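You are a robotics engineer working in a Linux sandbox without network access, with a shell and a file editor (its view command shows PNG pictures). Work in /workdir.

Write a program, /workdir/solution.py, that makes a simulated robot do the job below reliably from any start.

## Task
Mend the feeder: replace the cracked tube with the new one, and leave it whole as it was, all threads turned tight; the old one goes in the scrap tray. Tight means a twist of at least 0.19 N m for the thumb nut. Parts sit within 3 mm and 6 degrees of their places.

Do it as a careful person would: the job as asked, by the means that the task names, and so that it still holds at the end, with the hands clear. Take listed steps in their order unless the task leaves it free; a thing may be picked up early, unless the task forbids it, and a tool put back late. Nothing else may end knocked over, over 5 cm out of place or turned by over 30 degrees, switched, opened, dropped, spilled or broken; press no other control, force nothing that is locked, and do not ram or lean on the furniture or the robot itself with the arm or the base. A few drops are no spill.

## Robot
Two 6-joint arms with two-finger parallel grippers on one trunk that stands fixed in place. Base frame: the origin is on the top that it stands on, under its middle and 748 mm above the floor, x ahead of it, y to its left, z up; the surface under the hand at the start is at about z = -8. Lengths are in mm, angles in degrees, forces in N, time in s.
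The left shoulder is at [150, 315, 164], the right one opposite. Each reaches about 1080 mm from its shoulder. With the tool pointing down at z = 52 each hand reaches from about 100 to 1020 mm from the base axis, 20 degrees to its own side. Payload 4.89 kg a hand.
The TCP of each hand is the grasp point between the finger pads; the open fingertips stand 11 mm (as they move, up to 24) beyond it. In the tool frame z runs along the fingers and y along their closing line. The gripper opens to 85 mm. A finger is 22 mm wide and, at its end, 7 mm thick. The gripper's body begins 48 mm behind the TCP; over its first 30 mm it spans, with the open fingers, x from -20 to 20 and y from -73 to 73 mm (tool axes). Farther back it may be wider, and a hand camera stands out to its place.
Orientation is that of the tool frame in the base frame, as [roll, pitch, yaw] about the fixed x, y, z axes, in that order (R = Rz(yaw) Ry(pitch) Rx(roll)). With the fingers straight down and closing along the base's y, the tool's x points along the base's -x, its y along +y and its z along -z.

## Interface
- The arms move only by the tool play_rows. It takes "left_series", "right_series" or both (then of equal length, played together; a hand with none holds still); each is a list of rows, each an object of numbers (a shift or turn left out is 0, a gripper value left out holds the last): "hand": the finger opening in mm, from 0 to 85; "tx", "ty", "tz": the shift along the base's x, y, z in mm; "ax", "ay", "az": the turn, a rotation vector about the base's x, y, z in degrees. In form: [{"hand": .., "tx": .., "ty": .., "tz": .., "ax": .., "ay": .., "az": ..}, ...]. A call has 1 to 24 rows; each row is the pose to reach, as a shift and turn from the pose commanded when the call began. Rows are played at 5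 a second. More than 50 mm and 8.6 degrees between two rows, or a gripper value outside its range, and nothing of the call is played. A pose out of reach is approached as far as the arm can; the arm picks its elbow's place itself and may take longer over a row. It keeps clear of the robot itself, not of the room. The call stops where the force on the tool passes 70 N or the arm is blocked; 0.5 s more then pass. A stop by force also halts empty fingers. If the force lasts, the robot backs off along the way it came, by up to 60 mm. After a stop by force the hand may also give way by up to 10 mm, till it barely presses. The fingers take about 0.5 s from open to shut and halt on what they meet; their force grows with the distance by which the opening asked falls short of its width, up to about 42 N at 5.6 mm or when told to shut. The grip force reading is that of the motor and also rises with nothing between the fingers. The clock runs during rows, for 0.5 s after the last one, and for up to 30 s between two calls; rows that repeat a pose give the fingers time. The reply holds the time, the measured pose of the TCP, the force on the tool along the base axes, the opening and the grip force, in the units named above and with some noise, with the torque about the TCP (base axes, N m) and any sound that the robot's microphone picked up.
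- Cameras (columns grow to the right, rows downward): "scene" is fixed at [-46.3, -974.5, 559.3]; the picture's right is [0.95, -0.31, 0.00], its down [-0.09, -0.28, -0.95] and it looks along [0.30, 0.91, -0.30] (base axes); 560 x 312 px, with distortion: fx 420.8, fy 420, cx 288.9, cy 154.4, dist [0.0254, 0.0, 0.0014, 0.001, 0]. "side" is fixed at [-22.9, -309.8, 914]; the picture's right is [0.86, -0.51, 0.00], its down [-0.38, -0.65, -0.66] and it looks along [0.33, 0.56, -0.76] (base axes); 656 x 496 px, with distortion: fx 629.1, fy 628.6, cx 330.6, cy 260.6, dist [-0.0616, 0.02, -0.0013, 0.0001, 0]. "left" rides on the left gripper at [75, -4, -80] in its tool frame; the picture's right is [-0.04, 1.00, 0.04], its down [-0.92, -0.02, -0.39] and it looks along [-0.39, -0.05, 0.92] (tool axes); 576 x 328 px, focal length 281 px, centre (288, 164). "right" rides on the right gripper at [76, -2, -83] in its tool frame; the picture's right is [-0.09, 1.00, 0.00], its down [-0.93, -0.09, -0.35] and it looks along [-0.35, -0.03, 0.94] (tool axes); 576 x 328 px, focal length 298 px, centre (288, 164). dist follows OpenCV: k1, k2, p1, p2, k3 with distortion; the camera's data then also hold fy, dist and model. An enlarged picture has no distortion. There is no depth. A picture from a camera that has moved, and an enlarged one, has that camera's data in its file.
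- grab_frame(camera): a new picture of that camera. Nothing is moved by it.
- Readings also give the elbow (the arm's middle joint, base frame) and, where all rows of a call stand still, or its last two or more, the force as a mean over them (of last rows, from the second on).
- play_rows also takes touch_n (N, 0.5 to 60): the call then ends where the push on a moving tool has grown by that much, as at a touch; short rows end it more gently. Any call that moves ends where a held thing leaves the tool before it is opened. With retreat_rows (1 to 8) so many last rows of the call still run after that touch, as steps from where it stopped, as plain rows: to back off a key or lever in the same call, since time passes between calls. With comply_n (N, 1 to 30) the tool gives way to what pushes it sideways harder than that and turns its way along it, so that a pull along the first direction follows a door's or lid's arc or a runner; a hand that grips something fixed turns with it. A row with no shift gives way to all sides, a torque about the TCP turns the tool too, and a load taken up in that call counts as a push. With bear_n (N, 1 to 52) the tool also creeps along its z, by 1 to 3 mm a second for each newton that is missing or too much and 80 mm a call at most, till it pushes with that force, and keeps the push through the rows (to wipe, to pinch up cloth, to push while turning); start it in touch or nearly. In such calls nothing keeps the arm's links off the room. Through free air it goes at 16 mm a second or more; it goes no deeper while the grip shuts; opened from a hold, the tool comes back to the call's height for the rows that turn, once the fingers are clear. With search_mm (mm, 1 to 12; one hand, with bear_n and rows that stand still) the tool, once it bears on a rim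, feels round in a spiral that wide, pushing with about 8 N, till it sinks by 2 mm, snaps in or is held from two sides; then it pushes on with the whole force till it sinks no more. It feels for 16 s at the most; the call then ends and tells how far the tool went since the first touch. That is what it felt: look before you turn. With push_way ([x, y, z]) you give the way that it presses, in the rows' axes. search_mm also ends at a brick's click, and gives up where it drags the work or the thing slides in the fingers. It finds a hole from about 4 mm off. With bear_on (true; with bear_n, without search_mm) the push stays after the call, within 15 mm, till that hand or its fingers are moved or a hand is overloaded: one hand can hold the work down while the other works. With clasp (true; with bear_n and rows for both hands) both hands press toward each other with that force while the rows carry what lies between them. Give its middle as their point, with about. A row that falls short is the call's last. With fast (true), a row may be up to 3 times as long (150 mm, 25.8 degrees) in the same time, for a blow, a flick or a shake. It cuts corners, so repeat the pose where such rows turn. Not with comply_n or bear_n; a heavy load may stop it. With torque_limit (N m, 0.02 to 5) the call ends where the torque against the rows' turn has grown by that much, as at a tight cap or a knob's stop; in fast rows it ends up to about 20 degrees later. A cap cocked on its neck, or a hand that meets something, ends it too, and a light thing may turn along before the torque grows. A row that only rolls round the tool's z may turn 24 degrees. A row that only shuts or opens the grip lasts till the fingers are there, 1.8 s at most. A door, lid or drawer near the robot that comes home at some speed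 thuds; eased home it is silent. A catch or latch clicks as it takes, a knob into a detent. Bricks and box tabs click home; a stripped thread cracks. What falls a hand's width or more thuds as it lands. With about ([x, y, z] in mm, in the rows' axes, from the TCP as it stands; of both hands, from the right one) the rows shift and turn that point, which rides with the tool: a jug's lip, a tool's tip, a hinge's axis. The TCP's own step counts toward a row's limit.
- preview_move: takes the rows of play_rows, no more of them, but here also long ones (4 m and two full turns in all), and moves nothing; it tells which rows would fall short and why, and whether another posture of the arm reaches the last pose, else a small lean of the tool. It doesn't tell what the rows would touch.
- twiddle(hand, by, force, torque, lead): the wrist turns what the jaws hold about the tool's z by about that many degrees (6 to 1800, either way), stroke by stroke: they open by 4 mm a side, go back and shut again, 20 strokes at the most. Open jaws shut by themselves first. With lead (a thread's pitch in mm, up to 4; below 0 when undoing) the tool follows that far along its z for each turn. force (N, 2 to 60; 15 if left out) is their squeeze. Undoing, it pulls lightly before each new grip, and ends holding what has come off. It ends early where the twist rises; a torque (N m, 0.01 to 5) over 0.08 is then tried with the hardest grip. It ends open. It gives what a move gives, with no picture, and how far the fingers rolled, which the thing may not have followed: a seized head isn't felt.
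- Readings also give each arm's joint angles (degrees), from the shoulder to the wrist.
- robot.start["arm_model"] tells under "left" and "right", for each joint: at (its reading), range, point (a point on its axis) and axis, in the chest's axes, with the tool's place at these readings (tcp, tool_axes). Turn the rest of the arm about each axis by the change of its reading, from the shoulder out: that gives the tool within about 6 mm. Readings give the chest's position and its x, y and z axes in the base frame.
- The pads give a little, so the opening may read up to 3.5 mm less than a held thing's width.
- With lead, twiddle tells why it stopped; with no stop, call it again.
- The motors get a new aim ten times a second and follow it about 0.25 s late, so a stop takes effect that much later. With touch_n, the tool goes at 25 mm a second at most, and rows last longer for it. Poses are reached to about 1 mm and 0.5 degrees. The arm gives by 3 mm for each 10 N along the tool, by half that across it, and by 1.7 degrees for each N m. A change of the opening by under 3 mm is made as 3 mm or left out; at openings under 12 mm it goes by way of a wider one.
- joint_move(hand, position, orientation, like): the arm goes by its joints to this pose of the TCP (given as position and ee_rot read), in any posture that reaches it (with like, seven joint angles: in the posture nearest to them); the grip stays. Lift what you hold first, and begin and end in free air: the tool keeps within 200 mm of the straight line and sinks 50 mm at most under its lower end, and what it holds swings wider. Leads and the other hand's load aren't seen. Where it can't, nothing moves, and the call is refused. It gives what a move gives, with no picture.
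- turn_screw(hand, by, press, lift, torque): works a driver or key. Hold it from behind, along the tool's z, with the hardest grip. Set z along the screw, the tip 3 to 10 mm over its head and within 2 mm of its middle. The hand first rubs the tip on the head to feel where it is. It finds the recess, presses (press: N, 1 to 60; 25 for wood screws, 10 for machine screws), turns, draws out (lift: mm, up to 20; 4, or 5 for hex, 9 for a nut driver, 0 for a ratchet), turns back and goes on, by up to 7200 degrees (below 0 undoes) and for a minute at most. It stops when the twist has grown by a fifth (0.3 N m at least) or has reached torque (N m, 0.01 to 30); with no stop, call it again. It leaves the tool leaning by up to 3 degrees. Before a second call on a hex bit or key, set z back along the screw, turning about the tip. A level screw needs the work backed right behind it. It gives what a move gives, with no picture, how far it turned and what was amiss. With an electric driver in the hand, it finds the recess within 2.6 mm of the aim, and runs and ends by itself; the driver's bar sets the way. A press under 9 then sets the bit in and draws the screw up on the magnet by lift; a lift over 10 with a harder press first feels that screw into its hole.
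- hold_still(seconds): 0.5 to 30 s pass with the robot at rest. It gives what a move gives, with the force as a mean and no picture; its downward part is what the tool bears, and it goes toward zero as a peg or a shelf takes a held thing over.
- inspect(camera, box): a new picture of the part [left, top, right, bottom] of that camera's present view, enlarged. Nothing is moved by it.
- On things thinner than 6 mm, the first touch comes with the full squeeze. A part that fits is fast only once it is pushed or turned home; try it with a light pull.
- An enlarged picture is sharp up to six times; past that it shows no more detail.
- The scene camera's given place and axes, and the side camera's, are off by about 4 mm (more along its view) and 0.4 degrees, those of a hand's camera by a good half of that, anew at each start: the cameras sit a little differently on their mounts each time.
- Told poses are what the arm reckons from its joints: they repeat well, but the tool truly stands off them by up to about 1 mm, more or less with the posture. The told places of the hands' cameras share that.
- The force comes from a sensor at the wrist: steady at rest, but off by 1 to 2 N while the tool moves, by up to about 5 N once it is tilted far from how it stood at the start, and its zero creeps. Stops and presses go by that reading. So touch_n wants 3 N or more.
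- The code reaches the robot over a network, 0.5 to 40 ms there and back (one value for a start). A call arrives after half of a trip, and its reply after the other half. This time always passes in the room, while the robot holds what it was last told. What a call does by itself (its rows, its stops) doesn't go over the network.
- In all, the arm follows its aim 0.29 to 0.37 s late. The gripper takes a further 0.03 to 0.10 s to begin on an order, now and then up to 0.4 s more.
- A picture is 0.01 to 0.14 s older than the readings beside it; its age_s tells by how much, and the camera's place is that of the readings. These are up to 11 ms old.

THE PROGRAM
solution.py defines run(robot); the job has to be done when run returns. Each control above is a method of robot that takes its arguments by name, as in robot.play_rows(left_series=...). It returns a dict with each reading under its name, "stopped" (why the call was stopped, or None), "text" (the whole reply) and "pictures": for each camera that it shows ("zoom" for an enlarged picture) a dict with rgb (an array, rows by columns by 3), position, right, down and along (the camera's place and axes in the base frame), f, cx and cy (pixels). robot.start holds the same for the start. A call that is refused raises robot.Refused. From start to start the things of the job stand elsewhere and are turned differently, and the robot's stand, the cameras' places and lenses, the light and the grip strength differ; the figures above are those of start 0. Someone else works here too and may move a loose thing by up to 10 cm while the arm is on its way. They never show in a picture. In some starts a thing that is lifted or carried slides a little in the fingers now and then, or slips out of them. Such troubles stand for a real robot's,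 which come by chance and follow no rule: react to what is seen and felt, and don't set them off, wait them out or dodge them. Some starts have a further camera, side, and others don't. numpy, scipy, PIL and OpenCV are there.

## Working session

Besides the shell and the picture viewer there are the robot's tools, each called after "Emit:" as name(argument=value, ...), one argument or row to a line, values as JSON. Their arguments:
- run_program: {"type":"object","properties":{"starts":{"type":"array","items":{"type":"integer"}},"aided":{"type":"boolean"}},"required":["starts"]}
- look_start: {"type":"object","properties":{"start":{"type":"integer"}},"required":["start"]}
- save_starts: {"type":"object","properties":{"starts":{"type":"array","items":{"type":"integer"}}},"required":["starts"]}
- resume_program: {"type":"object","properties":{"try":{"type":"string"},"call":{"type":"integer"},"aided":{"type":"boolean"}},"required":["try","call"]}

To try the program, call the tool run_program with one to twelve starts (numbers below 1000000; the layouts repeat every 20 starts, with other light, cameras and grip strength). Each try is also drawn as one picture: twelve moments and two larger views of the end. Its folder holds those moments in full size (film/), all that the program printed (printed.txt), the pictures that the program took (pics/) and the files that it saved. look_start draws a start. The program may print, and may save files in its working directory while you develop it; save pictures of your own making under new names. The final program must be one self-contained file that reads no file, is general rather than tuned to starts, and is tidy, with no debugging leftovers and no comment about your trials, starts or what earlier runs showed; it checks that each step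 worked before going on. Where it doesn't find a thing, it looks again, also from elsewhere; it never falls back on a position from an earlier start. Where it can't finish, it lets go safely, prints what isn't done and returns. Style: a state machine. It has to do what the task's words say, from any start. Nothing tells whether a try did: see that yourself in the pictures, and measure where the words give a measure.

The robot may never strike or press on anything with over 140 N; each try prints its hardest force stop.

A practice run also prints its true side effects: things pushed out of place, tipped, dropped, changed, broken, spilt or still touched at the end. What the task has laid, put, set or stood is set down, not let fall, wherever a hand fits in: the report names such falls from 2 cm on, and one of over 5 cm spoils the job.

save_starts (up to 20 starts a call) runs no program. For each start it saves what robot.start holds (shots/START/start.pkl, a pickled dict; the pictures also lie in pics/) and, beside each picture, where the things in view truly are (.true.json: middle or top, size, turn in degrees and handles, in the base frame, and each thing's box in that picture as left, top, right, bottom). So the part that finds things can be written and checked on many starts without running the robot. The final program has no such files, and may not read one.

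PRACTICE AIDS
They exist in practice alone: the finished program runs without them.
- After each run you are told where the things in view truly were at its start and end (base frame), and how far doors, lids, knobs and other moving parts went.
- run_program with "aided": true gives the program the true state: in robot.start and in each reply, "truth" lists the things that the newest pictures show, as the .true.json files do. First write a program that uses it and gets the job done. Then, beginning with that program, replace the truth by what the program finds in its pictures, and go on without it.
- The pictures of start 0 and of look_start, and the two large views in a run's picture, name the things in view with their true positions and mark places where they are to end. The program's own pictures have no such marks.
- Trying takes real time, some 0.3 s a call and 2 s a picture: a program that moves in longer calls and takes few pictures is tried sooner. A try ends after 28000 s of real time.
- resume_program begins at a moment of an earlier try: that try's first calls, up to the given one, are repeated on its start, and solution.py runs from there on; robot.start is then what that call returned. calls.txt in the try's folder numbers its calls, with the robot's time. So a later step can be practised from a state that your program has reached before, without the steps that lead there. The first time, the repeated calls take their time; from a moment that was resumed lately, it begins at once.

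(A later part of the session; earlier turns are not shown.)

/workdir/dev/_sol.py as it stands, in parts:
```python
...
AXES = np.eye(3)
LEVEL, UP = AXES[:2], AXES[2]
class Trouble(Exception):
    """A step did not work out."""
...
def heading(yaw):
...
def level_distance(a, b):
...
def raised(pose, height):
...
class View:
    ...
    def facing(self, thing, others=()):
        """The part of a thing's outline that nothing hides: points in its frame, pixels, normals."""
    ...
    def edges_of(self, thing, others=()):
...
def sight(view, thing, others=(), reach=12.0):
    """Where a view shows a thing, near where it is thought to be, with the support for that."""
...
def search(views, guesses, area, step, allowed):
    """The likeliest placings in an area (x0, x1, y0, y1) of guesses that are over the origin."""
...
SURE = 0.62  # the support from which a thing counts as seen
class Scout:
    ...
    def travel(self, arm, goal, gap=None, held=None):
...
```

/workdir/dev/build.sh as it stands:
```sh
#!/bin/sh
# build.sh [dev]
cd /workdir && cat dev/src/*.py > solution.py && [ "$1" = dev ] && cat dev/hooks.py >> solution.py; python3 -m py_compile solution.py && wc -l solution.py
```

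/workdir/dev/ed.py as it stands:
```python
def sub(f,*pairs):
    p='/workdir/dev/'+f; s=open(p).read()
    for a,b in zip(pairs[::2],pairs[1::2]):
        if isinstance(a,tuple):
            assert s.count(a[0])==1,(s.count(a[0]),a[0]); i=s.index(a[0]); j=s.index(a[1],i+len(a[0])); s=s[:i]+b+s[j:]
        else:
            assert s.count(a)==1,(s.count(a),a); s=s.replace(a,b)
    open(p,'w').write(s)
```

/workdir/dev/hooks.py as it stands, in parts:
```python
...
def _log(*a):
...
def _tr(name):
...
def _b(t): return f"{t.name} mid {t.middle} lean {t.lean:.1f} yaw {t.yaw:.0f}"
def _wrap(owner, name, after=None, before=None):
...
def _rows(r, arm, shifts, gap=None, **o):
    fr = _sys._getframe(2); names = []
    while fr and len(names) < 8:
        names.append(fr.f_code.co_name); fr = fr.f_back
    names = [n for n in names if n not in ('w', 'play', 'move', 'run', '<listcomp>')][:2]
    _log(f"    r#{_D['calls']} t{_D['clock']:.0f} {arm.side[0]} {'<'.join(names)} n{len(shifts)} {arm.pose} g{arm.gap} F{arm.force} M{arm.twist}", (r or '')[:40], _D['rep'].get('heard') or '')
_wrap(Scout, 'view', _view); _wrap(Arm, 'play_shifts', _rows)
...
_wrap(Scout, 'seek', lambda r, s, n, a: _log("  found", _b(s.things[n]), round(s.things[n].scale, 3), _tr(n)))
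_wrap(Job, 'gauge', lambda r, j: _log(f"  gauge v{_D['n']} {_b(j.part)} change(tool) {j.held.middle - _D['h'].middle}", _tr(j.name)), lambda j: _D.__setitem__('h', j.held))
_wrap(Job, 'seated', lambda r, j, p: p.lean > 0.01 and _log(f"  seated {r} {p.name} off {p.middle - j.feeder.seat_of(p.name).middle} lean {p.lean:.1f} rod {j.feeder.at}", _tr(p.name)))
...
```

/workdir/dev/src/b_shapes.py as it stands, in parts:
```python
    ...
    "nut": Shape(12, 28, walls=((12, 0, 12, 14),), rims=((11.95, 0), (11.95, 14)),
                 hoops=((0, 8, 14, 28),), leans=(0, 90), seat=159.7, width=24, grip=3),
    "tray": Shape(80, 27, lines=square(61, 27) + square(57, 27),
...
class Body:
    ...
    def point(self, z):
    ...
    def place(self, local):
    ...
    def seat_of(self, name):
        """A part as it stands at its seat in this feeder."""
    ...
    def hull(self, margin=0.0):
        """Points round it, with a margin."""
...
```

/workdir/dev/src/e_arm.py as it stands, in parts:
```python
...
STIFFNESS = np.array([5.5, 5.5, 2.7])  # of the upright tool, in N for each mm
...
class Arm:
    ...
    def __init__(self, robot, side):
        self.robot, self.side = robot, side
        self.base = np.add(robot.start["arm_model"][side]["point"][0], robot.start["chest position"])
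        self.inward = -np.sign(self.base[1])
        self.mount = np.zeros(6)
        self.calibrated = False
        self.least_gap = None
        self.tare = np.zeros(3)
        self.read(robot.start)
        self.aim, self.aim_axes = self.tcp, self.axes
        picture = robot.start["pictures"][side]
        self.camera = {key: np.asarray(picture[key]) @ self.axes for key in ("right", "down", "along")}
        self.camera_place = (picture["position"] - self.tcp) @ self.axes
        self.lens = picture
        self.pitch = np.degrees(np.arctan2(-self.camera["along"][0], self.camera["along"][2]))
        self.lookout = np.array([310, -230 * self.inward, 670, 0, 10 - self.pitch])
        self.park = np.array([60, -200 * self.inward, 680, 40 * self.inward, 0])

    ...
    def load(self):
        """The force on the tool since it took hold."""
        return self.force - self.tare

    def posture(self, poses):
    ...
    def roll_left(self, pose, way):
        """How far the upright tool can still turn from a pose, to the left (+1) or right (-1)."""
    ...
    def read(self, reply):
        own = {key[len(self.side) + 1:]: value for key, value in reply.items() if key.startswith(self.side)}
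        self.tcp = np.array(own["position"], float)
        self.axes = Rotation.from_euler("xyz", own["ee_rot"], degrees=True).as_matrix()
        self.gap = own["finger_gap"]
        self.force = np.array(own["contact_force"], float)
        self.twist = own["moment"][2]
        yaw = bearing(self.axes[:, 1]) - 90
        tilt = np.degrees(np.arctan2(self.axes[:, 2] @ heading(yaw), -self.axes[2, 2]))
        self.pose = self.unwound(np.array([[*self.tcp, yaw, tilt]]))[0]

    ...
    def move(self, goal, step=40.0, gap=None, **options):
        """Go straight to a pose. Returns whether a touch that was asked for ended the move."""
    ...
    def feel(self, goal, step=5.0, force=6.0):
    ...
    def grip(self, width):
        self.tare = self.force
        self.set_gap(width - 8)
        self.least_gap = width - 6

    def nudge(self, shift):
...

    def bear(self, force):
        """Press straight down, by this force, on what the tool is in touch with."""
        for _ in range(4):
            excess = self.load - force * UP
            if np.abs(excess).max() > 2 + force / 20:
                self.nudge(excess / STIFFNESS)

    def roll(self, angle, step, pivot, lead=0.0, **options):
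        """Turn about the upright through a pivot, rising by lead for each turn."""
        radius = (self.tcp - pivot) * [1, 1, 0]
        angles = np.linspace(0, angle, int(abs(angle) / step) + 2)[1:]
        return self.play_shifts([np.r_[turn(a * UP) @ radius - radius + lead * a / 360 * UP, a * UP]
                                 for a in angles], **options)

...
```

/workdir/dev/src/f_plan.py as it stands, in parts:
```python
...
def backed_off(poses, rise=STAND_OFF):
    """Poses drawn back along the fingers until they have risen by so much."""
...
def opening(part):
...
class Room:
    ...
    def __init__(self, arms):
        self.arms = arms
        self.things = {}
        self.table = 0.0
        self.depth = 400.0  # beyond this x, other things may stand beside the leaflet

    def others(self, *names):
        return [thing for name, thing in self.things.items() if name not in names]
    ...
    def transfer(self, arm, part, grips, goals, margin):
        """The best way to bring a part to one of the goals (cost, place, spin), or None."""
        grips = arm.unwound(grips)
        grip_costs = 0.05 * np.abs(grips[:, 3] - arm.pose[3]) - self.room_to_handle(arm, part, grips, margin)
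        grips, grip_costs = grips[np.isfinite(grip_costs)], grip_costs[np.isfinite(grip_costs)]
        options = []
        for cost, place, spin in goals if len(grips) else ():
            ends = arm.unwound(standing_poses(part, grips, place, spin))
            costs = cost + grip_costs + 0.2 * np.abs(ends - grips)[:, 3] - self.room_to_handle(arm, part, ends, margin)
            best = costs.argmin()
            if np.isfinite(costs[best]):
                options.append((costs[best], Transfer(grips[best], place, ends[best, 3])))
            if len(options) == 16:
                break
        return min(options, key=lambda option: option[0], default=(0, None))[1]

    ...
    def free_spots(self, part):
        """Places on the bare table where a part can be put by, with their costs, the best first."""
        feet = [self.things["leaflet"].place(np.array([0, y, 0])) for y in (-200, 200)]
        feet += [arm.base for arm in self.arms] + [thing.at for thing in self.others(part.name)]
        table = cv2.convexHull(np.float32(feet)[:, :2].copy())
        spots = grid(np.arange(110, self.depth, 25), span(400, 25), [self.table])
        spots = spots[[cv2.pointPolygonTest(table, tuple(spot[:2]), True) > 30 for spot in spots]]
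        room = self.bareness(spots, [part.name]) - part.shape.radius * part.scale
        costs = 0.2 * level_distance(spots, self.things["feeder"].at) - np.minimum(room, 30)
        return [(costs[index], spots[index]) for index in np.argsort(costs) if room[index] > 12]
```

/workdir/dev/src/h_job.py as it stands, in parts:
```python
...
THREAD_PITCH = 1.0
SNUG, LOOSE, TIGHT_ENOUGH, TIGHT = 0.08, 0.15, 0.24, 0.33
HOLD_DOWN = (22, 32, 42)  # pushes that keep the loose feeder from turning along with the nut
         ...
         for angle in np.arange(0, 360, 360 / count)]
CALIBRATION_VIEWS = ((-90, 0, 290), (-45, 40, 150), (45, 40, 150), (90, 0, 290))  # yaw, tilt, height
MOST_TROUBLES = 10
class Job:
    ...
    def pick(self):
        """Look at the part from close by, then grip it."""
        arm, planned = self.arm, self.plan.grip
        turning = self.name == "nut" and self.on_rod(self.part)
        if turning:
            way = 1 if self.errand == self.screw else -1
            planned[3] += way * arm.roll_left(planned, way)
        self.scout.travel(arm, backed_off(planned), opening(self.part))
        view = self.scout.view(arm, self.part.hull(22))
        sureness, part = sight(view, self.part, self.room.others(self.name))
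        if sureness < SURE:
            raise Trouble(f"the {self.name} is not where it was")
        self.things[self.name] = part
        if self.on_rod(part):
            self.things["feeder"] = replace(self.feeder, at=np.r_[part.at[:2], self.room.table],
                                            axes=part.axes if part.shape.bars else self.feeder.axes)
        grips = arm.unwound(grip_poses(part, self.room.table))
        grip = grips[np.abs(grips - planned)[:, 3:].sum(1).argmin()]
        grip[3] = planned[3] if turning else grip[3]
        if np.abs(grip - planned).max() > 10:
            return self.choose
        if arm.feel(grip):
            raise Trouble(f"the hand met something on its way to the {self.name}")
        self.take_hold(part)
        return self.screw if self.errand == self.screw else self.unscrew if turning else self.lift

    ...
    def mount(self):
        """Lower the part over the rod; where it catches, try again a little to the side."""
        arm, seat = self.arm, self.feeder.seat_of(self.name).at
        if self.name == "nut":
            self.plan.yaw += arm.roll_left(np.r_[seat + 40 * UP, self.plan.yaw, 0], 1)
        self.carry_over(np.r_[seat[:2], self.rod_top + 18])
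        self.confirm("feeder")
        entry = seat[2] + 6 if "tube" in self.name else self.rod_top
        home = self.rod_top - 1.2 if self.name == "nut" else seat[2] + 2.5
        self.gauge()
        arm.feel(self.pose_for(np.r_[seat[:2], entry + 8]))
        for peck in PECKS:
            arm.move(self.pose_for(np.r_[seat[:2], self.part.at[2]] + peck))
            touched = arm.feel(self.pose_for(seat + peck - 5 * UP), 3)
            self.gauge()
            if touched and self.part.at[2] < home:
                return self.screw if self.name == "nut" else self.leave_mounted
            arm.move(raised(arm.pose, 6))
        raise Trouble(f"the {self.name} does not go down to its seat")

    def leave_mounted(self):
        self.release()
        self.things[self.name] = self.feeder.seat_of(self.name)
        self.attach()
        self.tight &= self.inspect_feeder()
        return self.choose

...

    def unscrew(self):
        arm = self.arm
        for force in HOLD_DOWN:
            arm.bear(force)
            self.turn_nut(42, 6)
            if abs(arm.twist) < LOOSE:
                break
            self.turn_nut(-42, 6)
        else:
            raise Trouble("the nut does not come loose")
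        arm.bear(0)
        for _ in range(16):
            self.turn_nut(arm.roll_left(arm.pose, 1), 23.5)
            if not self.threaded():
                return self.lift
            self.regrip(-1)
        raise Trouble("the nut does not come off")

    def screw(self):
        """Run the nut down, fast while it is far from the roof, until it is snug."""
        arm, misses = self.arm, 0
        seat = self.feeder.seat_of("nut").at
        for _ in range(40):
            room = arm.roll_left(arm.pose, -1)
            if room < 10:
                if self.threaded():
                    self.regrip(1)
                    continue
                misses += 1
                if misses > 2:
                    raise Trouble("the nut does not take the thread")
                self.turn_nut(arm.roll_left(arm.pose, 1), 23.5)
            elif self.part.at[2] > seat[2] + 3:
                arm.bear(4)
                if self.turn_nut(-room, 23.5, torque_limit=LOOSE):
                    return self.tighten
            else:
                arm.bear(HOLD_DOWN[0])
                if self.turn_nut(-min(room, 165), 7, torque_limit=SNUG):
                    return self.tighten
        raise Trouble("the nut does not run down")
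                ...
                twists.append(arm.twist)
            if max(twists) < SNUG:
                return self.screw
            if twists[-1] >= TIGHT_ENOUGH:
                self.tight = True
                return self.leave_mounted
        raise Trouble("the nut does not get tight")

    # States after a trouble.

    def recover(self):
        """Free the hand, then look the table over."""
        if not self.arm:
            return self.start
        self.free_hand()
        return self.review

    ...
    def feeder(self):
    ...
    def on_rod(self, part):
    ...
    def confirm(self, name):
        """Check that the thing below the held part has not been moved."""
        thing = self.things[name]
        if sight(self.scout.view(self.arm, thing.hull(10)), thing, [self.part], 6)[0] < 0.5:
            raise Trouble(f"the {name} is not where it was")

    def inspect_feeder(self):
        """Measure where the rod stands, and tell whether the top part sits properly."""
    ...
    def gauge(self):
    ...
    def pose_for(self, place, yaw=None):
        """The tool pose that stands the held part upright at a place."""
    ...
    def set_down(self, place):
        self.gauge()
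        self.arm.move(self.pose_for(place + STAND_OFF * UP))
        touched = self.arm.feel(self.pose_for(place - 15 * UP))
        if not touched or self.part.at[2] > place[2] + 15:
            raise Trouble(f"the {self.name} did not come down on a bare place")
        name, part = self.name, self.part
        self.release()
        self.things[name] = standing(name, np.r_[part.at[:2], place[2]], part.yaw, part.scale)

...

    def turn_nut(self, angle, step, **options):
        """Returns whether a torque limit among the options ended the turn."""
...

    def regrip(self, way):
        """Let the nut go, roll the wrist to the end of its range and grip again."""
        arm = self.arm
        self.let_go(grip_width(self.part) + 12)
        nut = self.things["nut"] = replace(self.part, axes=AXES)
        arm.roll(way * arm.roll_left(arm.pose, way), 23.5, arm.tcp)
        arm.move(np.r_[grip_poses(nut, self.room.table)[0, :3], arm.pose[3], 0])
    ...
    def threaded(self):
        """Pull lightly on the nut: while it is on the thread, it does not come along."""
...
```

```bash
cd /workdir/dev && cat g2.py; python3 g2.py $(cd ../runs; ls -d 011*) 2>&1 | cut -c1-200 | head -60
```

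```text
from vw import *
import re
rng=np.random.default_rng(1)
for run in sys.argv[1:]:
    seen={}
    for l in open(f'/workdir/runs/{run}/log.txt'):
        m=re.match(r'  gauge v(\d+)',l)
        if not m: continue
        n=int(m[1]); v=view(run,n); t=list(v.things.values())[-1]; T=np.array(v.truth[t.name]['centre'])
        if np.linalg.norm(t.middle-T)>2.5 or seen.get(t.name,0)>2: continue
        seen[t.name]=seen.get(t.name,0)+1
        sup=[]; s0=S.support
        S.support=lambda *a:(sup.append(s0(*a)),sup[-1])[1]
        r=S.in_fingers(v,t); S.support=s0
        out=f"{n:3} {t.name[:6]:6} {S.support([v],r):.2f} {np.round(sup,2)} ch {np.linalg.norm(r.middle-t.middle):.1f}/{r.lean:.0f} |"
        for dz,ang in ((3,0),(6,5),(10,-10)):
            q=S.in_fingers(v,t.moved(dz*S.UP,ang*v.tool[:,1])); out+=f" {np.linalg.norm((q.at-r.at)[:2]):.1f},{(q.at-r.at)[2]:.1f}/{q.lean:.0f}"
        print(out)
 18 roof   0.89 [] ch 0.7/0 | 0.1,-0.1/1 0.1,-0.0/1 0.1,-0.1/1
 20 ring   0.82 [] ch 0.3/0 | 1.3,1.2/0 1.2,1.2/0 1.2,1.1/0
 22 short  0.80 [] ch 0.2/0 | 0.4,-0.0/0 0.4,-0.4/1 1.9,-0.1/2
 24 collar 0.75 [] ch 1.0/0 | 0.3,1.4/0 0.7,0.1/0 0.6,0.1/0
 27 cracke 0.93 [0.93 0.63] ch 1.8/1 | 0.0,0.1/0 0.1,0.7/1 0.1,0.7/1
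 31 new tu 0.77 [0.77 0.48] ch 3.0/2 | 0.0,-0.0/2 0.0,-0.0/2 0.0,-0.0/2
 32 new tu 0.73 [] ch 0.9/0 | 0.2,-0.1/0 0.2,-0.1/0 0.3,-0.1/0
 37 collar 0.75 [0.7  0.75] ch 0.8/0 | 1.5,-1.5/3 1.6,-1.6/3 0.6,-0.1/1
 38 collar 0.66 [0.73 0.66] ch 0.7/0 | 0.1,-1.3/3 0.1,-1.3/3 1.8,-0.2/1
 43 short  0.70 [0.74 0.7 ] ch 0.3/0 | 1.2,-0.4/1 1.2,-0.4/1 1.2,-0.4/1
 44 short  0.62 [] ch 0.8/0 | 0.8,-0.4/1 1.2,-0.0/0 1.0,-0.4/1
 49 ring   0.83 [] ch 0.4/0 | 1.6,1.9/0 0.7,1.0/0 0.7,1.0/0
 50 ring   0.68 [0.75 0.68] ch 0.1/0 | 1.2,2.1/0 0.9,1.7/0 0.9,1.7/0
 55 roof   0.87 [0.87 0.87] ch 0.4/0 | 1.0,2.5/0 0.7,-1.0/4 0.4,1.2/1
 56 roof   0.79 [] ch 0.3/0 | 0.6,2.7/0 0.3,-1.3/4 0.1,0.9/1
 61 nut    0.80 [] ch 0.3/1 | 1.2,2.1/1 0.6,1.1/1 0.6,1.1/1
 62 nut    0.76 [0.74 0.76] ch 0.4/1 | 2.7,-10.9/22 2.6,-8.0/18 0.9,1.6/1
 79 nut    0.77 [] ch 0.1/0 | 0.5,-0.5/0 0.2,-0.2/0 0.5,-0.4/0
 18 roof   0.92 [] ch 0.3/0 | 1.1,2.4/0 0.1,0.1/0 0.1,0.2/0
 20 ring   0.92 [] ch 0.2/0 | 1.3,2.0/0 0.0,0.0/0 0.0,0.0/0
 22 short  0.79 [] ch 0.5/0 | 0.2,-0.3/1 0.2,-0.3/1 0.2,-0.2/1
 24 collar 0.76 [0.75 0.76] ch 0.4/0 | 1.1,0.5/1 1.1,0.5/1 2.4,1.3/2
 27 cracke 0.93 [] ch 0.5/0 | 0.1,0.3/1 0.1,0.3/1 0.1,0.3/1
 31 new tu 0.75 [] ch 0.3/0 | 1.3,0.1/0 1.2,0.6/1 1.2,0.6/1
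 44 new tu 0.77 [] ch 0.3/0 | 0.3,0.5/1 0.3,0.5/1 0.2,0.5/1
 57 new tu 0.70 [0.74 0.7 ] ch 0.4/0 | 1.0,1.1/2 0.9,1.1/2 0.9,1.1/2
 16 nut    0.81 [] ch 0.9/0 | 1.1,2.0/0 1.2,2.4/2 1.1,-1.3/1
 18 roof   0.92 [] ch 0.6/0 | 0.2,-0.4/0 0.2,-0.2/0 0.2,-0.3/0
 20 ring   0.91 [] ch 0.7/0 | 0.3,0.3/0 0.2,0.3/0 0.3,0.3/0
 22 short  0.57 [] ch 0.8/0 | 1.7,-0.0/0 1.9,0.9/2 1.8,0.9/2
 24 collar 0.77 [] ch 0.6/0 | 1.0,0.2/0 1.0,0.1/0 0.8,0.1/0
 27 cracke 0.70 [0.8 0.7] ch 0.4/0 | 1.9,0.1/0 0.2,-0.1/0 2.0,0.2/0
 31 new tu 0.67 [] ch 0.6/0 | 0.6,0.1/0 0.6,0.1/0 0.5,0.0/0
 32 new tu 0.46 [0.53 0.46] ch 0.3/0 | 5.1,-0.9/3 9.6,-5.7/26 5.2,-0.9/3
 37 collar 0.81 [0.81 0.81] ch 1.1/0 | 3.0,-1.2/1 1.0,-0.5/1 1.9,-0.8/1
 38 collar 0.74 [] ch 0.3/0 | 2.1,-0.0/1 1.3,-0.6/1 2.7,0.1/1
 45 short  0.59 [0.55 0.59] ch 0.2/0 | 0.2,0.9/2 0.2,0.0/0 0.2,0.0/0
 50 ring   0.92 [] ch 0.6/0 | 1.3,1.9/0 0.3,0.4/0 0.3,0.3/0
 51 ring   0.80 [] ch 0.2/0 | 0.6,0.7/0 0.5,0.6/0 0.6,0.7/0
 56 roof   0.85 [] ch 0.7/0 | 0.0,-0.0/0 0.0,-0.1/0 0.0,-0.0/0
 57 roof   0.75 [] ch 0.5/0 | 0.0,-0.3/1 0.0,-0.3/1 0.0,-0.3/1
 62 nut    0.78 [] ch 0.9/0 | 0.3,0.3/1 0.3,0.3/1 0.2,0.2/1
 63 nut    0.75 [0.72 0.75] ch 0.6/0 | 1.3,1.9/0 3.0,-9.0/18 3.7,-2.3/33
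 16 nut    0.81 [] ch 0.1/0 | 1.1,2.0/0 0.5,-0.7/0 10.6,14.5/31
 18 roof   0.91 [] ch 0.5/0 | 0.0,-0.0/0 0.0,0.0/0 0.0,-0.0/0
 22 short  0.68 [0.74 0.68] ch 1.0/0 | 2.5,0.7/1 2.8,0.8/1 2.4,0.7/0
 24 collar 0.71 [0.74 0.71] ch 0.9/0 | 0.7,0.3/0 2.5,0.5/0 2.9,0.6/1
 27 cracke 0.85 [] ch 0.8/1 | 0.3,1.6/1 0.0,0.0/1 0.0,0.0/1
 31 new tu 0.70 [0.67 0.7 ] ch 0.1/0 | 0.3,1.5/4 0.3,1.5/4 0.3,1.5/4
 32 new tu 0.57 [0.66 0.57] ch 0.4/0 | 0.1,1.5/4 0.2,1.5/4 1.8,1.2/5
 37 collar 0.68 [] ch 0.6/0 | 0.2,-0.1/0 1.3,-0.2/0 0.2,-0.0/0
 38 collar 0.73 [] ch 0.6/0 | 1.2,0.2/0 0.7,0.2/0 2.1,0.4/1
 43 short  0.74 [] ch 0.4/0 | 0.4,0.8/2 0.4,0.0/0 0.4,0.0/0
 44 short  0.65 [0.65 0.45] ch 1.8/6 | 0.0,0.0/6 0.1,0.0/6 0.9,0.2/6
 49 ring   0.88 [] ch 0.2/0 | 1.5,1.8/0 0.6,0.8/0 0.5,0.7/0
 50 ring   0.76 [] ch 0.2/0 | 1.3,1.9/0 0.6,1.2/0 0.6,1.1/0
 56 roof   0.84 [] ch 0.1/0 | 0.1,-0.1/0 0.1,-0.1/0 0.1,-0.1/0
 61 nut    0.76 [0.77 0.76] ch 0.8/0 | 1.1,-1.6/0 1.1,-1.6/0 1.0,-1.5/0
 62 nut    0.72 [0.63 0.72] ch 0.5/0 | 5.4,-11.6/20 2.8,-7.4/19 3.3,-3.0/29
 16 nut    0.81 [] ch 0.6/0 | 1.1,2.0/0 0.4,-0.3/1 0.3,-0.2/1
```

```bash
cd /workdir/dev && grep -n "STATE mount" ../runs/011_start46/log.txt; n=$(grep "STATE mount new" ../runs/011_start46/log.txt | head -1 | sed 's/.*#\([0-9]*\).*/\1/'); ./lg 011_start46 $n $((n+22)) 170
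```

```text
206:STATE mount new tube #172 t306
322:STATE mount new tube #276 t421
391:STATE mount collar #331 t494
422:STATE mount short tube #353 t532
452:STATE mount ring #374 t562
481:STATE mount roof #394 t590
511:STATE mount nut #415 t625
 r#172 t306 l lift<<module> n3 [286.7 -103.8 81.3 20.2 44.9] g54.0 F[0.6 0.3 -0.7] M-0.03 
STATE mount new tube #172 t306
 r#173 t308 l travel<carry_over n7 [286.5 -103.6 262.5 20.2 44.9] g54.0 F[1.4 0.9 -0.5] M-0.07 
 r#174 t312 l travel<carry_over n12 [307.1 47.6 263. 106.9 44.9] g54.0 F[0.7 -2.6 -0.1] M-0.02 
 sight v30 0.85 feeder mid [305.2 54.2 96.2] yaw 87 moved [0.1 0.4 0.] TRUE [305, 54, 96] yaw -92.0
 gauge v31 new tube mid [306. 53.9 244.5] lean 0.5 yaw 87 change(tool) [-0.1 -0.9 -0.] TRUE [306, 52, 244] yaw -68.0
 r#177 t316 l feel<mount n20 [307. 47.6 165.2 106.8 44.6] g54.0 F[0.3 -2.8 0.4] M-0.04 
 r#178 t321 l feel<mount n17 [306.5 47.6 81.3 106.8 44.7] g54.0 F[1. -2.5 0.3] M0.04 
 r#179 t322 l mount<<module> n1 [305.7 47.2 81.2 106.8 44.7] g54.0 F[1. -1.9 0.3] M0.05 
 r#180 t323 l feel<mount n7 [305.9 48.5 73.6 106.9 45.] g54.0 F[0.5 -1.6 -0.7] M-0.03 STOP 6: the force 
 gauge v32 new tube mid [305.2 55. 55.] lean 0.1 yaw 87 change(tool) [0.1 -0.2 0.1] TRUE [305, 53, 55] yaw -68.0
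 r#182 t324 l mount<<module> n1 [305.5 47.3 79.7 106.8 44.7] g54.0 F[1.2 -2.6 -1.2] M0.03 
 r#183 t325 l mount<<module> n1 [307.7 46.1 79.6 106.8 44.7] g54.0 F[0.8 -2.4 -1.] M0.01 
 r#184 t326 l feel<mount n6 [307.2 46.1 75.2 106.8 45.4] g54.0 F[0.5 -0.1 0.6] M0.03 STOP 4: the force 
 gauge v33 new tube mid [306.1 52.5 56.5] lean 0.5 yaw 87 change(tool) [0.1 0.4 0.1] TRUE [306, 51, 56] yaw -68.0
 r#186 t328 l mount<<module> n1 [307.5 45.6 81.9 106.8 44.7] g54.0 F[1.4 -2.6 0.1] M0.05 
 r#187 t328 l mount<<module> n1 [307.3 47.8 82.1 106.8 44.4] g54.0 F[0.8 -3.4 0.2] M-0.03 
 r#188 t330 l feel<mount n7 [307.1 48.5 74.4 106.8 44.4] g54.0 F[0.2 -2.2 -0.1] M-0.05 STOP 6: the force 
 gauge v34 new tube mid [306. 54.5 55.1] lean 0.6 yaw 87 change(tool) [0.4 0. 0.2] TRUE [306, 53, 56] yaw -68.0 tilt 1
 r#190 t331 l mount<<module> n1 [307.3 48.2 80.4 106.8 44.4] g54.0 F[0.8 -2.3 -0.3] M0.0 
 r#191 t332 l mount<<module> n1 [305.8 48.8 80.4 106.9 44.7] g54.0 F[0.1 -3. -0.4] M-0.07 
 r#192 t334 l feel<mount n6 [306.3 48.3 68.4 106.9 44.9] g54.0 F[0.2 -2.1 1.7] M-0.02 STOP 6: the force 
 gauge v35 new tube mid [305.6 50. 51.8] lean 5.6 yaw 87 change(tool) [1.3 1. -5.] TRUE [305, 53, 50] yaw -68.0
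 r#194 t335 l mount<<module> n1 [305.8 48.5 74.5 106.9 45.] g54.0 F[1.1 -2. -0.7] M0.04 
```

```bash
cd /workdir/dev && cat > pk.py <<'E'
import sys,re,glob
for run in sorted(sum((glob.glob('/workdir/runs/'+r) for r in sys.argv[1:]),[])):
    out=[]; st=None
    for l in open(run+'/log.txt'):
        if l.startswith('STATE'):
            st=l.split()[1]
            if st=='mount': out.append([l.split()[2][:3],0])
        elif st=='mount' and 'feel<mount' in l and 'stopped' in l: out[-1][1]+=1
    print(run[-11:],' '.join(f'{a}{b}' for a,b in out))
E
python3 pk.py '010*' '011*'; python3 - <<'E'
import re,glob,numpy as np
# in-hand estimate vs truth at gauges
E={}
for run in sorted(glob.glob('/workdir/runs/01[01]*')):
    for l in open(run+'/log.txt'):
        m=re.match(r'  gauge v(\d+) (.*?) mid \[(.*?)\] lean (\S+).*change\(tool\) \[(.*?)\] TRUE \[(.*?)\] yaw \S+ tilt (\S+)',l)
        if m:
            e=np.array(m[3].split(),float)-np.array(m[6].split(','),float); ch=np.array(m[5].split(),float)
            E.setdefault(m[2],[]).append(e)
            if np.abs(ch).max()>1.5 or abs(e[2])>2 or float(m[7])>2: print(run[-11:],m[1],m[2],e.round(1),ch,m[4],m[7])
for k,v in E.items(): v=np.array(v); print(k,len(v),np.median(v,0).round(1),np.percentile(np.abs(v),90,axis=0).round(1))
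E
```

```text
010_start12 new0 new2 col1 sho17 sho1 rin1 roo1 nut1
/010_start6 new1 col3 sho3 rin1 roo1 nut0
/010_start9 new5 col2 sho1 rin1 roo1 nut1
011_start40 new1 col1 sho1 rin1 roo1 nut1
011_start41 new0 new0 new0 new0 new0 new0 new0 new0 new0
011_start42 new1 col1 sho2 rin1 roo1 nut1
011_start43 new1 col1 sho1 rin1 roo1 nut1
011_start44 new1 col1 sho1 rin1 roo1 nut1
011_start45 new1 col1 sho1 rin1 roo4 nut1
011_start46 new17 new3 col1 sho1 rin1 roo1 nut1
011_start47 new1 col1 sho1 rin1 roo1 nut1
011_start48 new1 col1 sho1 rin1 roo1 nut1 nut1
011_start49 new1 col1 sho1 rin1 roo1 nut1
010_start12 22 short tube [ 5.3 -4.3 -2.1] [-2.8 -0.3  7. ] 2.3 0
010_start12 45 new tube [ 2.3 -1.7 -0.7] [-2.8 -0.6  4.8] 1.0 0
010_start12 57 short tube [ 5.4 -4.2 -1.8] [-4.2  0.2  7.8] 1.0 0
010_start12 88 short tube [ 2.1 -2.2  0.6] [-2.1 -0.5  1.2] 8.3 0
/010_start6 27 cracked tube [-1.1  4.1 -1.9] [-1.7  0.   3.6] 0.4 0
/010_start6 58 collar [ 3.8  1.9 -0.6] [-1.6 -0.2  1.6] 0.3 1
/010_start6 69 short tube [1.4 1.1 0.7] [-0.2  0.2 -2. ] 9.2 0
/010_start9 42 collar [ 0.7  1.2 -0.5] [ 1.8  0.5 -1.8] 0.1 2
/010_start9 49 short tube [-0.3  0.8  1.7] [-1.6 -0.5 -0.6] 8.1 0
/010_start9 86 nut [  8.9   1.  -11.8] [-8.5 -0.1  7.6] 3.3 1
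/010_start9 87 nut [  9.3   1.9 -10.7] [ 0.2 -0.3 -0. ] 0.6 4
/010_start9 88 nut [  9.9   2.  -11.3] [-0.1  0.3  0. ] 0.6 4
/010_start9 89 nut [  9.9   1.8 -11.1] [-0.2  0.   0. ] 0.7 4
/010_start9 90 nut [  9.5   1.4 -11.3] [ 0.4 -0.1 -0. ] 0.7 4
/010_start9 91 nut [  9.3   1.8 -11.2] [-0.1  0.1  0. ] 0.7 4
/010_start9 92 nut [  9.4   1.8 -10.3] [ 0.2  0.1 -0. ] 0.3 4
011_start40 27 cracked tube [ 0.5 -0.8  0.1] [ 0.7  0.5 -1.6] 0.7 0
011_start40 31 new tube [ 0.4 -1.3  0.8] [ 0.1  0.1 -3. ] 1.5 0
011_start40 78 nut [ 0.  -0.3  0.8] [ -2.1   0.4 -13. ] 11.1 11
011_start41 16 nut [ 0.2  0.8 -0.6] [-0.7  0.1 -2.7] 0.4 0
011_start42 44 short tube [-0.3 -1.2 -0.5] [-1.9 -0.3  1.9] 0.2 0
011_start43 20 ring [ 0.7 -0.3  0.8] [  0.3   0.1 -10.6] 0.4 0
011_start43 55 roof [ 0.6 -0.7  0.2] [4.4 0.2 5. ] 1.2 2
011_start45 44 short tube [ 0.2 -2.7  1. ] [-1.7 -1.   2.6] 1.0 0
011_start46 35 new tube [ 0.6 -3.   1.8] [ 1.3  1.  -5. ] 5.6 0
011_start46 36 new tube [ 0.8 -2.2  2.5] [-0.1 -0.1 -0. ] 0.1 6
011_start46 37 new tube [ 0.  -2.4  2.4] [ 0.1 -0.   0. ] 0.1 6
011_start46 38 new tube [ 1.  -2.8  2.5] [-0.1 -0.3 -0. ] 0.5 5
011_start46 39 new tube [ 0.9 -1.8  2.1] [-0.1  0.1 -0. ] 0.6 6
011_start46 40 new tube [ 0.6 -2.7  3. ] [-0.1  0.1 -0.1] 0.2 6
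011_start46 41 new tube [ 0.9 -2.2  2.7] [ 0.  -0.2  0. ] 0.6 6
011_start46 42 new tube [ 0.5 -3.2  2.6] [ 0.4 -0.1  0.3] 0.6 6
011_start46 43 new tube [ 0.6 -2.1  2.7] [-0.3  0.1 -0.2] 0.3 6
011_start46 44 new tube [ 0.5 -2.7  2.3] [0.1 0.2 0.1] 0.6 5
011_start46 45 new tube [ 0.6 -2.4  2.5] [ 0.1 -0.2  0. ] 0.6 6
011_start46 46 new tube [ 0.1 -2.9  2. ] [-0.   0.2 -0. ] 0.5 5
011_start46 47 new tube [ 0.5 -2.6  2.8] [-0.1 -0.1 -0.1] 0.4 6
011_start46 48 new tube [ 0.  -2.1  2.9] [0.1 0.1 0.1] 0.6 6
011_start46 49 new tube [ 1.  -2.4  2.5] [-0.1 -0.4 -0. ] 0.1 6
011_start48 68 nut [ 1.3  0.2 -3.4] [-0.5  0.4 -0.3] 0.2 0
011_start49 22 short tube [-0.1  0.3  0.4] [ 2.5  0.4 -3.2] 0.4 1
011_start49 56 short tube [-0.2  1.6  0.3] [ 0.7 -0.4 -2.5] 2.8 0
011_start49 57 short tube [-0.3  1.   0.8] [ 0. -0.  0.] 0.1 3
011_start49 63 ring [-0.8 -0.2  0.1] [ 0.9 -0.  -3.6] 0.7 0
nut 52 [0.  0.2 0.1] [ 9.3  1.8 10.7]
roof 40 [-0.1 -0.1  0. ] [1. 1. 1.]
ring 37 [ 0.1  0.1 -0.1] [1.  0.9 0.8]
short tube 59 [ 0.5 -0.5 -0.5] [5.3 3.6 1.7]
collar 40 [-0.2  0.   0.1] [2.5 2.2 0.7]
cracked tube 13 [-0.6 -0.4 -0.3] [1.1 2.6 1.4]
new tube 60 [ 0.2 -0.4  0.2] [1.1 2.6 2.5]
```

```bash
cd /workdir/dev
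python3 - <<'E'
from ed import sub
sub('src/h_job.py',
('SNUG, LOOSE, TIGHT_ENOUGH','CALIBRATION_VIEWS'),
'''THREAD_START = 166.3  # height of the nut's foot where it meets the thread, at scale 1
SNUG, TIGHT_ENOUGH, TIGHT = 0.08, 0.23, 0.36
NUT_PRESS = 5.0
PECKS = [radius * heading(angle) for radius, count in ((0, 2), (1.4, 6), (2.8, 10))
         for angle in np.arange(0, 360, 360 / count)]
''',
('''        turning = self.name == "nut" and self.on_rod(self.part)''','''            self.things["feeder"] = replace(self.feeder, at=np.r_[part'''),
'''        mounted = self.on_rod(self.part)
        turning = mounted and self.name == "nut"
        if turning:
            way = 1 if self.errand == self.screw else -1
            planned[3] += way * arm.roll_left(planned, way)
        self.scout.travel(arm, backed_off(planned), opening(self.part))
        for reach in (12, 40):
            view = self.scout.view(arm, self.part.hull(reach + 10))
            sureness, part = sight(view, self.part, self.room.others(self.name), reach)
            if sureness > SURE:
                break
        else:
            raise Trouble(f"the {self.name} is not where it was")
        self.things[self.name] = part
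        if mounted:
''',
'''        if arm.feel(grip):
''','''        if arm.feel(grip):
            self.room.failed_grips.append(grip)
''',
('''        home = self.rod_top - 1.2''','''    def leave_mounted'''),
'''        home = self.feeder.point(THREAD_START)[2] if self.name == "nut" else seat[2]
        for peck in PECKS:
            self.gauge()
            arm.feel(self.pose_for(np.r_[seat[:2], min(entry + 8, self.part.at[2])] + peck))
            if arm.feel(self.pose_for(seat + peck - 6 * UP), 3) and -3.5 < self.part.at[2] - home < 2.5:
                return self.screw if self.name == "nut" else self.leave_mounted
            arm.move(raised(arm.pose, 7))
        raise Trouble(f"the {self.name} does not go down to its seat")

''',
('''    def unscrew(self):''','''    # States after a trouble.'''),
'''    def unscrew(self):
        """Loosen the nut by short strokes, then run it off the thread by whole ones."""
        arm = self.arm
        arm.bear(NUT_PRESS)
        for _ in range(12):
            self.turn_nut(12, 6)
            arm.bear()
            if self.turn_nut(3) > -SNUG:
                break
        else:
            raise Trouble("the nut does not come loose")
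        for _ in range(16):
            self.turn_nut(arm.roll_left(arm.pose, 1))
            if not self.threaded():
                return self.lift
            self.regrip(-1)
        raise Trouble("the nut does not come off")

    def screw(self):
        """Run the nut down until it is snug: by whole strokes at first, by short ones near the roof."""
        arm, misses = self.arm, 0
        seat = self.feeder.seat_of("nut").at
        for _ in range(200):
            room, near = arm.roll_left(arm.pose, -1), self.part.at[2] < seat[2] + 2.5
            if room > 70:
                arm.bear(NUT_PRESS)
                twist = self.turn_nut(-20) if near else self.turn_nut(-room, torque_limit=2 * SNUG)
                if twist > SNUG:
                    return self.tighten
            elif self.threaded():
                self.regrip(1)
            elif misses < 2:
                misses += 1
                self.turn_nut(arm.roll_left(arm.pose, 1))
            else:
                raise Trouble("the nut does not take the thread")
        raise Trouble("the nut does not run down")

    def tighten(self):
        """Turn the snug nut on by small steps, reading the twist after each."""
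        arm = self.arm
        for _ in range(3):
            twists = [0.0]
            while len(twists) < 30 and arm.roll_left(arm.pose, -1) > 3:
                twists.append(self.turn_nut(-3 if max(twists) < 0.2 else -2))
                if twists[-1] >= TIGHT or max(twists[:-6], default=0) >= TIGHT_ENOUGH:
                    self.tight = True
                    return self.leave_mounted
                if len(twists) > 8 and max(twists) < SNUG:
                    return self.screw
            self.regrip(1)
            arm.bear(NUT_PRESS)
        raise Trouble("the nut does not get tight")

''',
('''        thing = self.things[name]
        if sight(''','''            raise Trouble(f"the {name} is not where it was")'''),
'''        thing = self.things[name]
        view = self.scout.view(self.arm, thing.hull(10))
        in_view = len(view.edges_of(thing, [self.part])[0]) > 0.25 * len(view.facing(thing)[0])
        if in_view and sight(view, thing, [self.part], 6)[0] < 0.42:
''',
'''        if not touched or self.part.at[2] > place[2] + 15:
''','''        if not touched or self.part.at[2] > place[2] + 15:
            self.room.failed_spots.append(place)
''',
('''    def turn_nut(self''','''    def regrip'''),
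'''    def turn_nut(self, angle, step=23.5, **limit):
        """Returns the twist that the turn met, counted toward tight."""
        stopped = self.arm.roll(angle, step, self.part.at, THREAD_PITCH, **limit)
        if stopped and not limit:
            raise Trouble(f"turning the nut was stopped: {stopped}")
        return limit["torque_limit"] if stopped else self.arm.twist

''',
'''        nut = self.things["nut"] = replace(self.part, axes=AXES)
''','''        height = max(self.part.at[2], self.feeder.seat_of("nut").at[2])
        nut = self.things["nut"] = replace(self.part, at=np.r_[self.part.at[:2], height], axes=AXES)
''')
sub('src/e_arm.py',
'''        self.tare = np.zeros(3)
''','''        self.tare = np.zeros(4)
''',
'''        return self.force - self.tare
''','''        return (self.wrench - self.tare)[:3]

    @property
    def twist(self):
        """The same for the torque about the upright."""
        return (self.wrench - self.tare)[3]
''',
'''        self.force = np.array(own["contact_force"], float)
        self.twist = own["moment"][2]
''','''        self.wrench = np.r_[own["contact_force"], own["moment"][2]]
''',
'self.tare = self.force','self.tare = self.wrench',
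('''    def bear(self, force):''','''    def roll(self'''),
'''    def bear(self, force=None):
        """Give way to what pushes the tool sideways and, if a force is given, press down with it."""
        for _ in range(4):
            excess = self.load - (self.load[2] if force is None else force) * UP
            if np.abs(excess).max() > 2.2:
                self.nudge(excess / STIFFNESS)

''')
sub('src/b_shapes.py','width=24, grip=3)','width=24, grip=3.5)')
sub('src/f_plan.py',
'''beside the leaflet
''','''beside the leaflet
        self.failed_grips, self.failed_spots = [], []
''',
'''        grips, grip_costs = grips[np.isfinite''','''        for failed in self.failed_grips:
            grip_costs += 60 * (np.abs(grips - failed).max(1) < 25)
        grips, grip_costs = grips[np.isfinite''',
'''        return [(costs[index]''','''        for failed in self.failed_spots:
            costs += 100 * (level_distance(spots, failed) < 70)
        return [(costs[index]''')
sub('hooks.py','F{arm.force} M{arm.twist}','F{arm.load} M{arm.twist:.2f}')
E
grep -n "\.force" src/*.py mock.py; python3 - <<'E'
import re,glob,numpy as np
for run in sorted(glob.glob('/workdir/runs/011*')):
    L=open(run+'/log.txt').read()
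    reg=re.findall(r'register \[.*?\] \[(.*?)\] (\S+)',L)
    z,s=float(reg[-1][0].split()[2]),float(reg[-1][1])
    m=re.search(r'gauge v\d+ nut mid \[(.*?)\].*TRUE \[(.*?)\].*\nSTATE screw',L)
    if m: print(run[-2:],s,round((float(m[1].split()[2])-z)/s-14,1),round((float(m[2].split(',')[2])-z)/s-14,1))
E
```

```text
40 1.009 165.3 166.4
42 1.007 167.7 168.2
43 1.027 166.8 165.6
44 1.094 164.2 164.5
45 1.108 168.2 167.7
46 1.15 165.6 165.8
47 1.019 164.0 163.7
48 1.068 168.3 167.9
49 1.004 165.3 166.0
```

```bash
cd /workdir/dev && sed -i 's/THREAD_START = 166.3/THREAD_START = 166.6/' src/h_job.py && python3 - <<'E'
from ed import sub
sub('hooks.py',"_wrap(Job, 'gauge'","_wrap(None, 'sight_on_rod', lambda r, v, f, n: _log(f\"  onrod v{v.n} {r[0]:.2f} {_b(r[1])}\", _tr(n)))\n_wrap(Job, 'gauge'")
E
./build.sh dev && cat vw.py && cat > cf.py <<'E'
from vw import *
import re,glob
for run in sorted(glob.glob('/workdir/runs/'+sys.argv[1])):
    st=None; out=''
    for l in open(run+'/log.txt'):
        if l.startswith('STATE'): st=l.split()[1]
        m=re.match(r'  sight v(\d+) (\S+) (feeder|tray)',l)
        if m and st in('mount','scrap') and len(out)<100:
            v=view(run.split('/')[-1],int(m[1])); t=v.things[m[3]]; p=list(v.things.values())[-1]
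            out+=f" {p.name[:3]}:{m[2][1:]}/{100*len(v.edges_of(t,[p])[0])//len(v.facing(t)[0])}%"
    print(run[-2:],out)
E
python3 cf.py '011*'
```

```text
1639 solution.py
from common import *
S=load_src(); np.set_printoptions(precision=2,suppress=True,linewidth=170)
TN={'feeder':'feeder dish','dish':'feeder dish','collar':'perch collar','ring':'top ring','roof':'feeder roof','nut':'thumb nut','tray':'scrap tray'}
_C={}
def recs(run):
    if run not in _C:
        f=open(glob.glob(f'/workdir/runs/{run}/views.pkl')[0],'rb'); L=[None]
        try:
            while 1: L.append(pickle.load(f))
        except Exception: pass
        _C[run]=L
    return _C[run]
def view(run,n):
    d=recs(run)[n]; v=S.View({**d['pic'],'rgb':cv2.imdecode(d['png'],1)},d['tcp'],d['axes'],d['gap'],d['mount'],d['links'])
    v.things={t[0]:S.Body(*t) for t in d['things']}; v.truth={k:d['truth'][TN.get(k,k)] for k in list(S.SHAPES)+['feeder'] if TN.get(k,k) in d['truth']}; v.mount=d['mount']; v.side=d['side']; return v
if __name__=='__main__':
    cols,W=int(sys.argv[1]),int(sys.argv[2]); ims=[]
    for a in sys.argv[3:]:
        if 'start' in a: run=a; continue
        v=view(run,int(a.rstrip('p'))); ims.append(overlay(v,[] if a.endswith('p') else [t for t in v.things.values()],2,label=f'{run[4:]} v{a}'))
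    sheet(ims,cols,W)
40  cra:.67/57% new:.76/6% col:.64/5% sho:.93/8% rin:.75/89% roo:.82/21% nut:.83/89%
41  cra:.78/47% new:.07/0% new:.07/1% new:.09/1% new:.07/1% new:.12/1% new:.09/1% new:.05/1% new:.10/1%
42  cra:.72/56% new:.77/6% col:.75/5% sho:.83/5% rin:.69/95% roo:.61/30% nut:.79/89%
43  cra:.77/62% new:.86/18% col:.89/23% sho:.87/23% rin:.74/93% roo:.52/24% nut:.81/89%
44  cra:.70/54% new:.77/11% col:.89/19% sho:.84/21% rin:.73/91% roo:.82/26% nut:.85/89%
45  cra:.62/47% new:.72/8% col:.89/15% sho:.87/17% rin:.74/89% roo:.88/15% nut:.78/87%
46  cra:.69/56% new:.85/16% new:.82/15% col:.91/20% sho:.86/23% rin:.76/89% roo:.90/18% nut:.81/87%
47  cra:.81/68% new:.96/23% col:.89/26% sho:.90/30% rin:.74/95% roo:.78/27% nut:.84/89%
48  cra:.75/47% new:.95/7% col:.89/11% sho:.86/16% rin:.78/90% roo:.89/17% nut:.84/87% nut:.84/88%
49  cra:.69/70% new:.86/9% col:.79/17% sho:.86/20% rin:.71/96% roo:.71/28% nut:.83/89%
```

```bash
cd /workdir/dev && python3 - <<'E'
from ed import sub
sub('src/h_job.py',"> 0.25 * len(view.facing(thing)[0])","> 25")
E
./build.sh dev
```

```text
1639 solution.py
```

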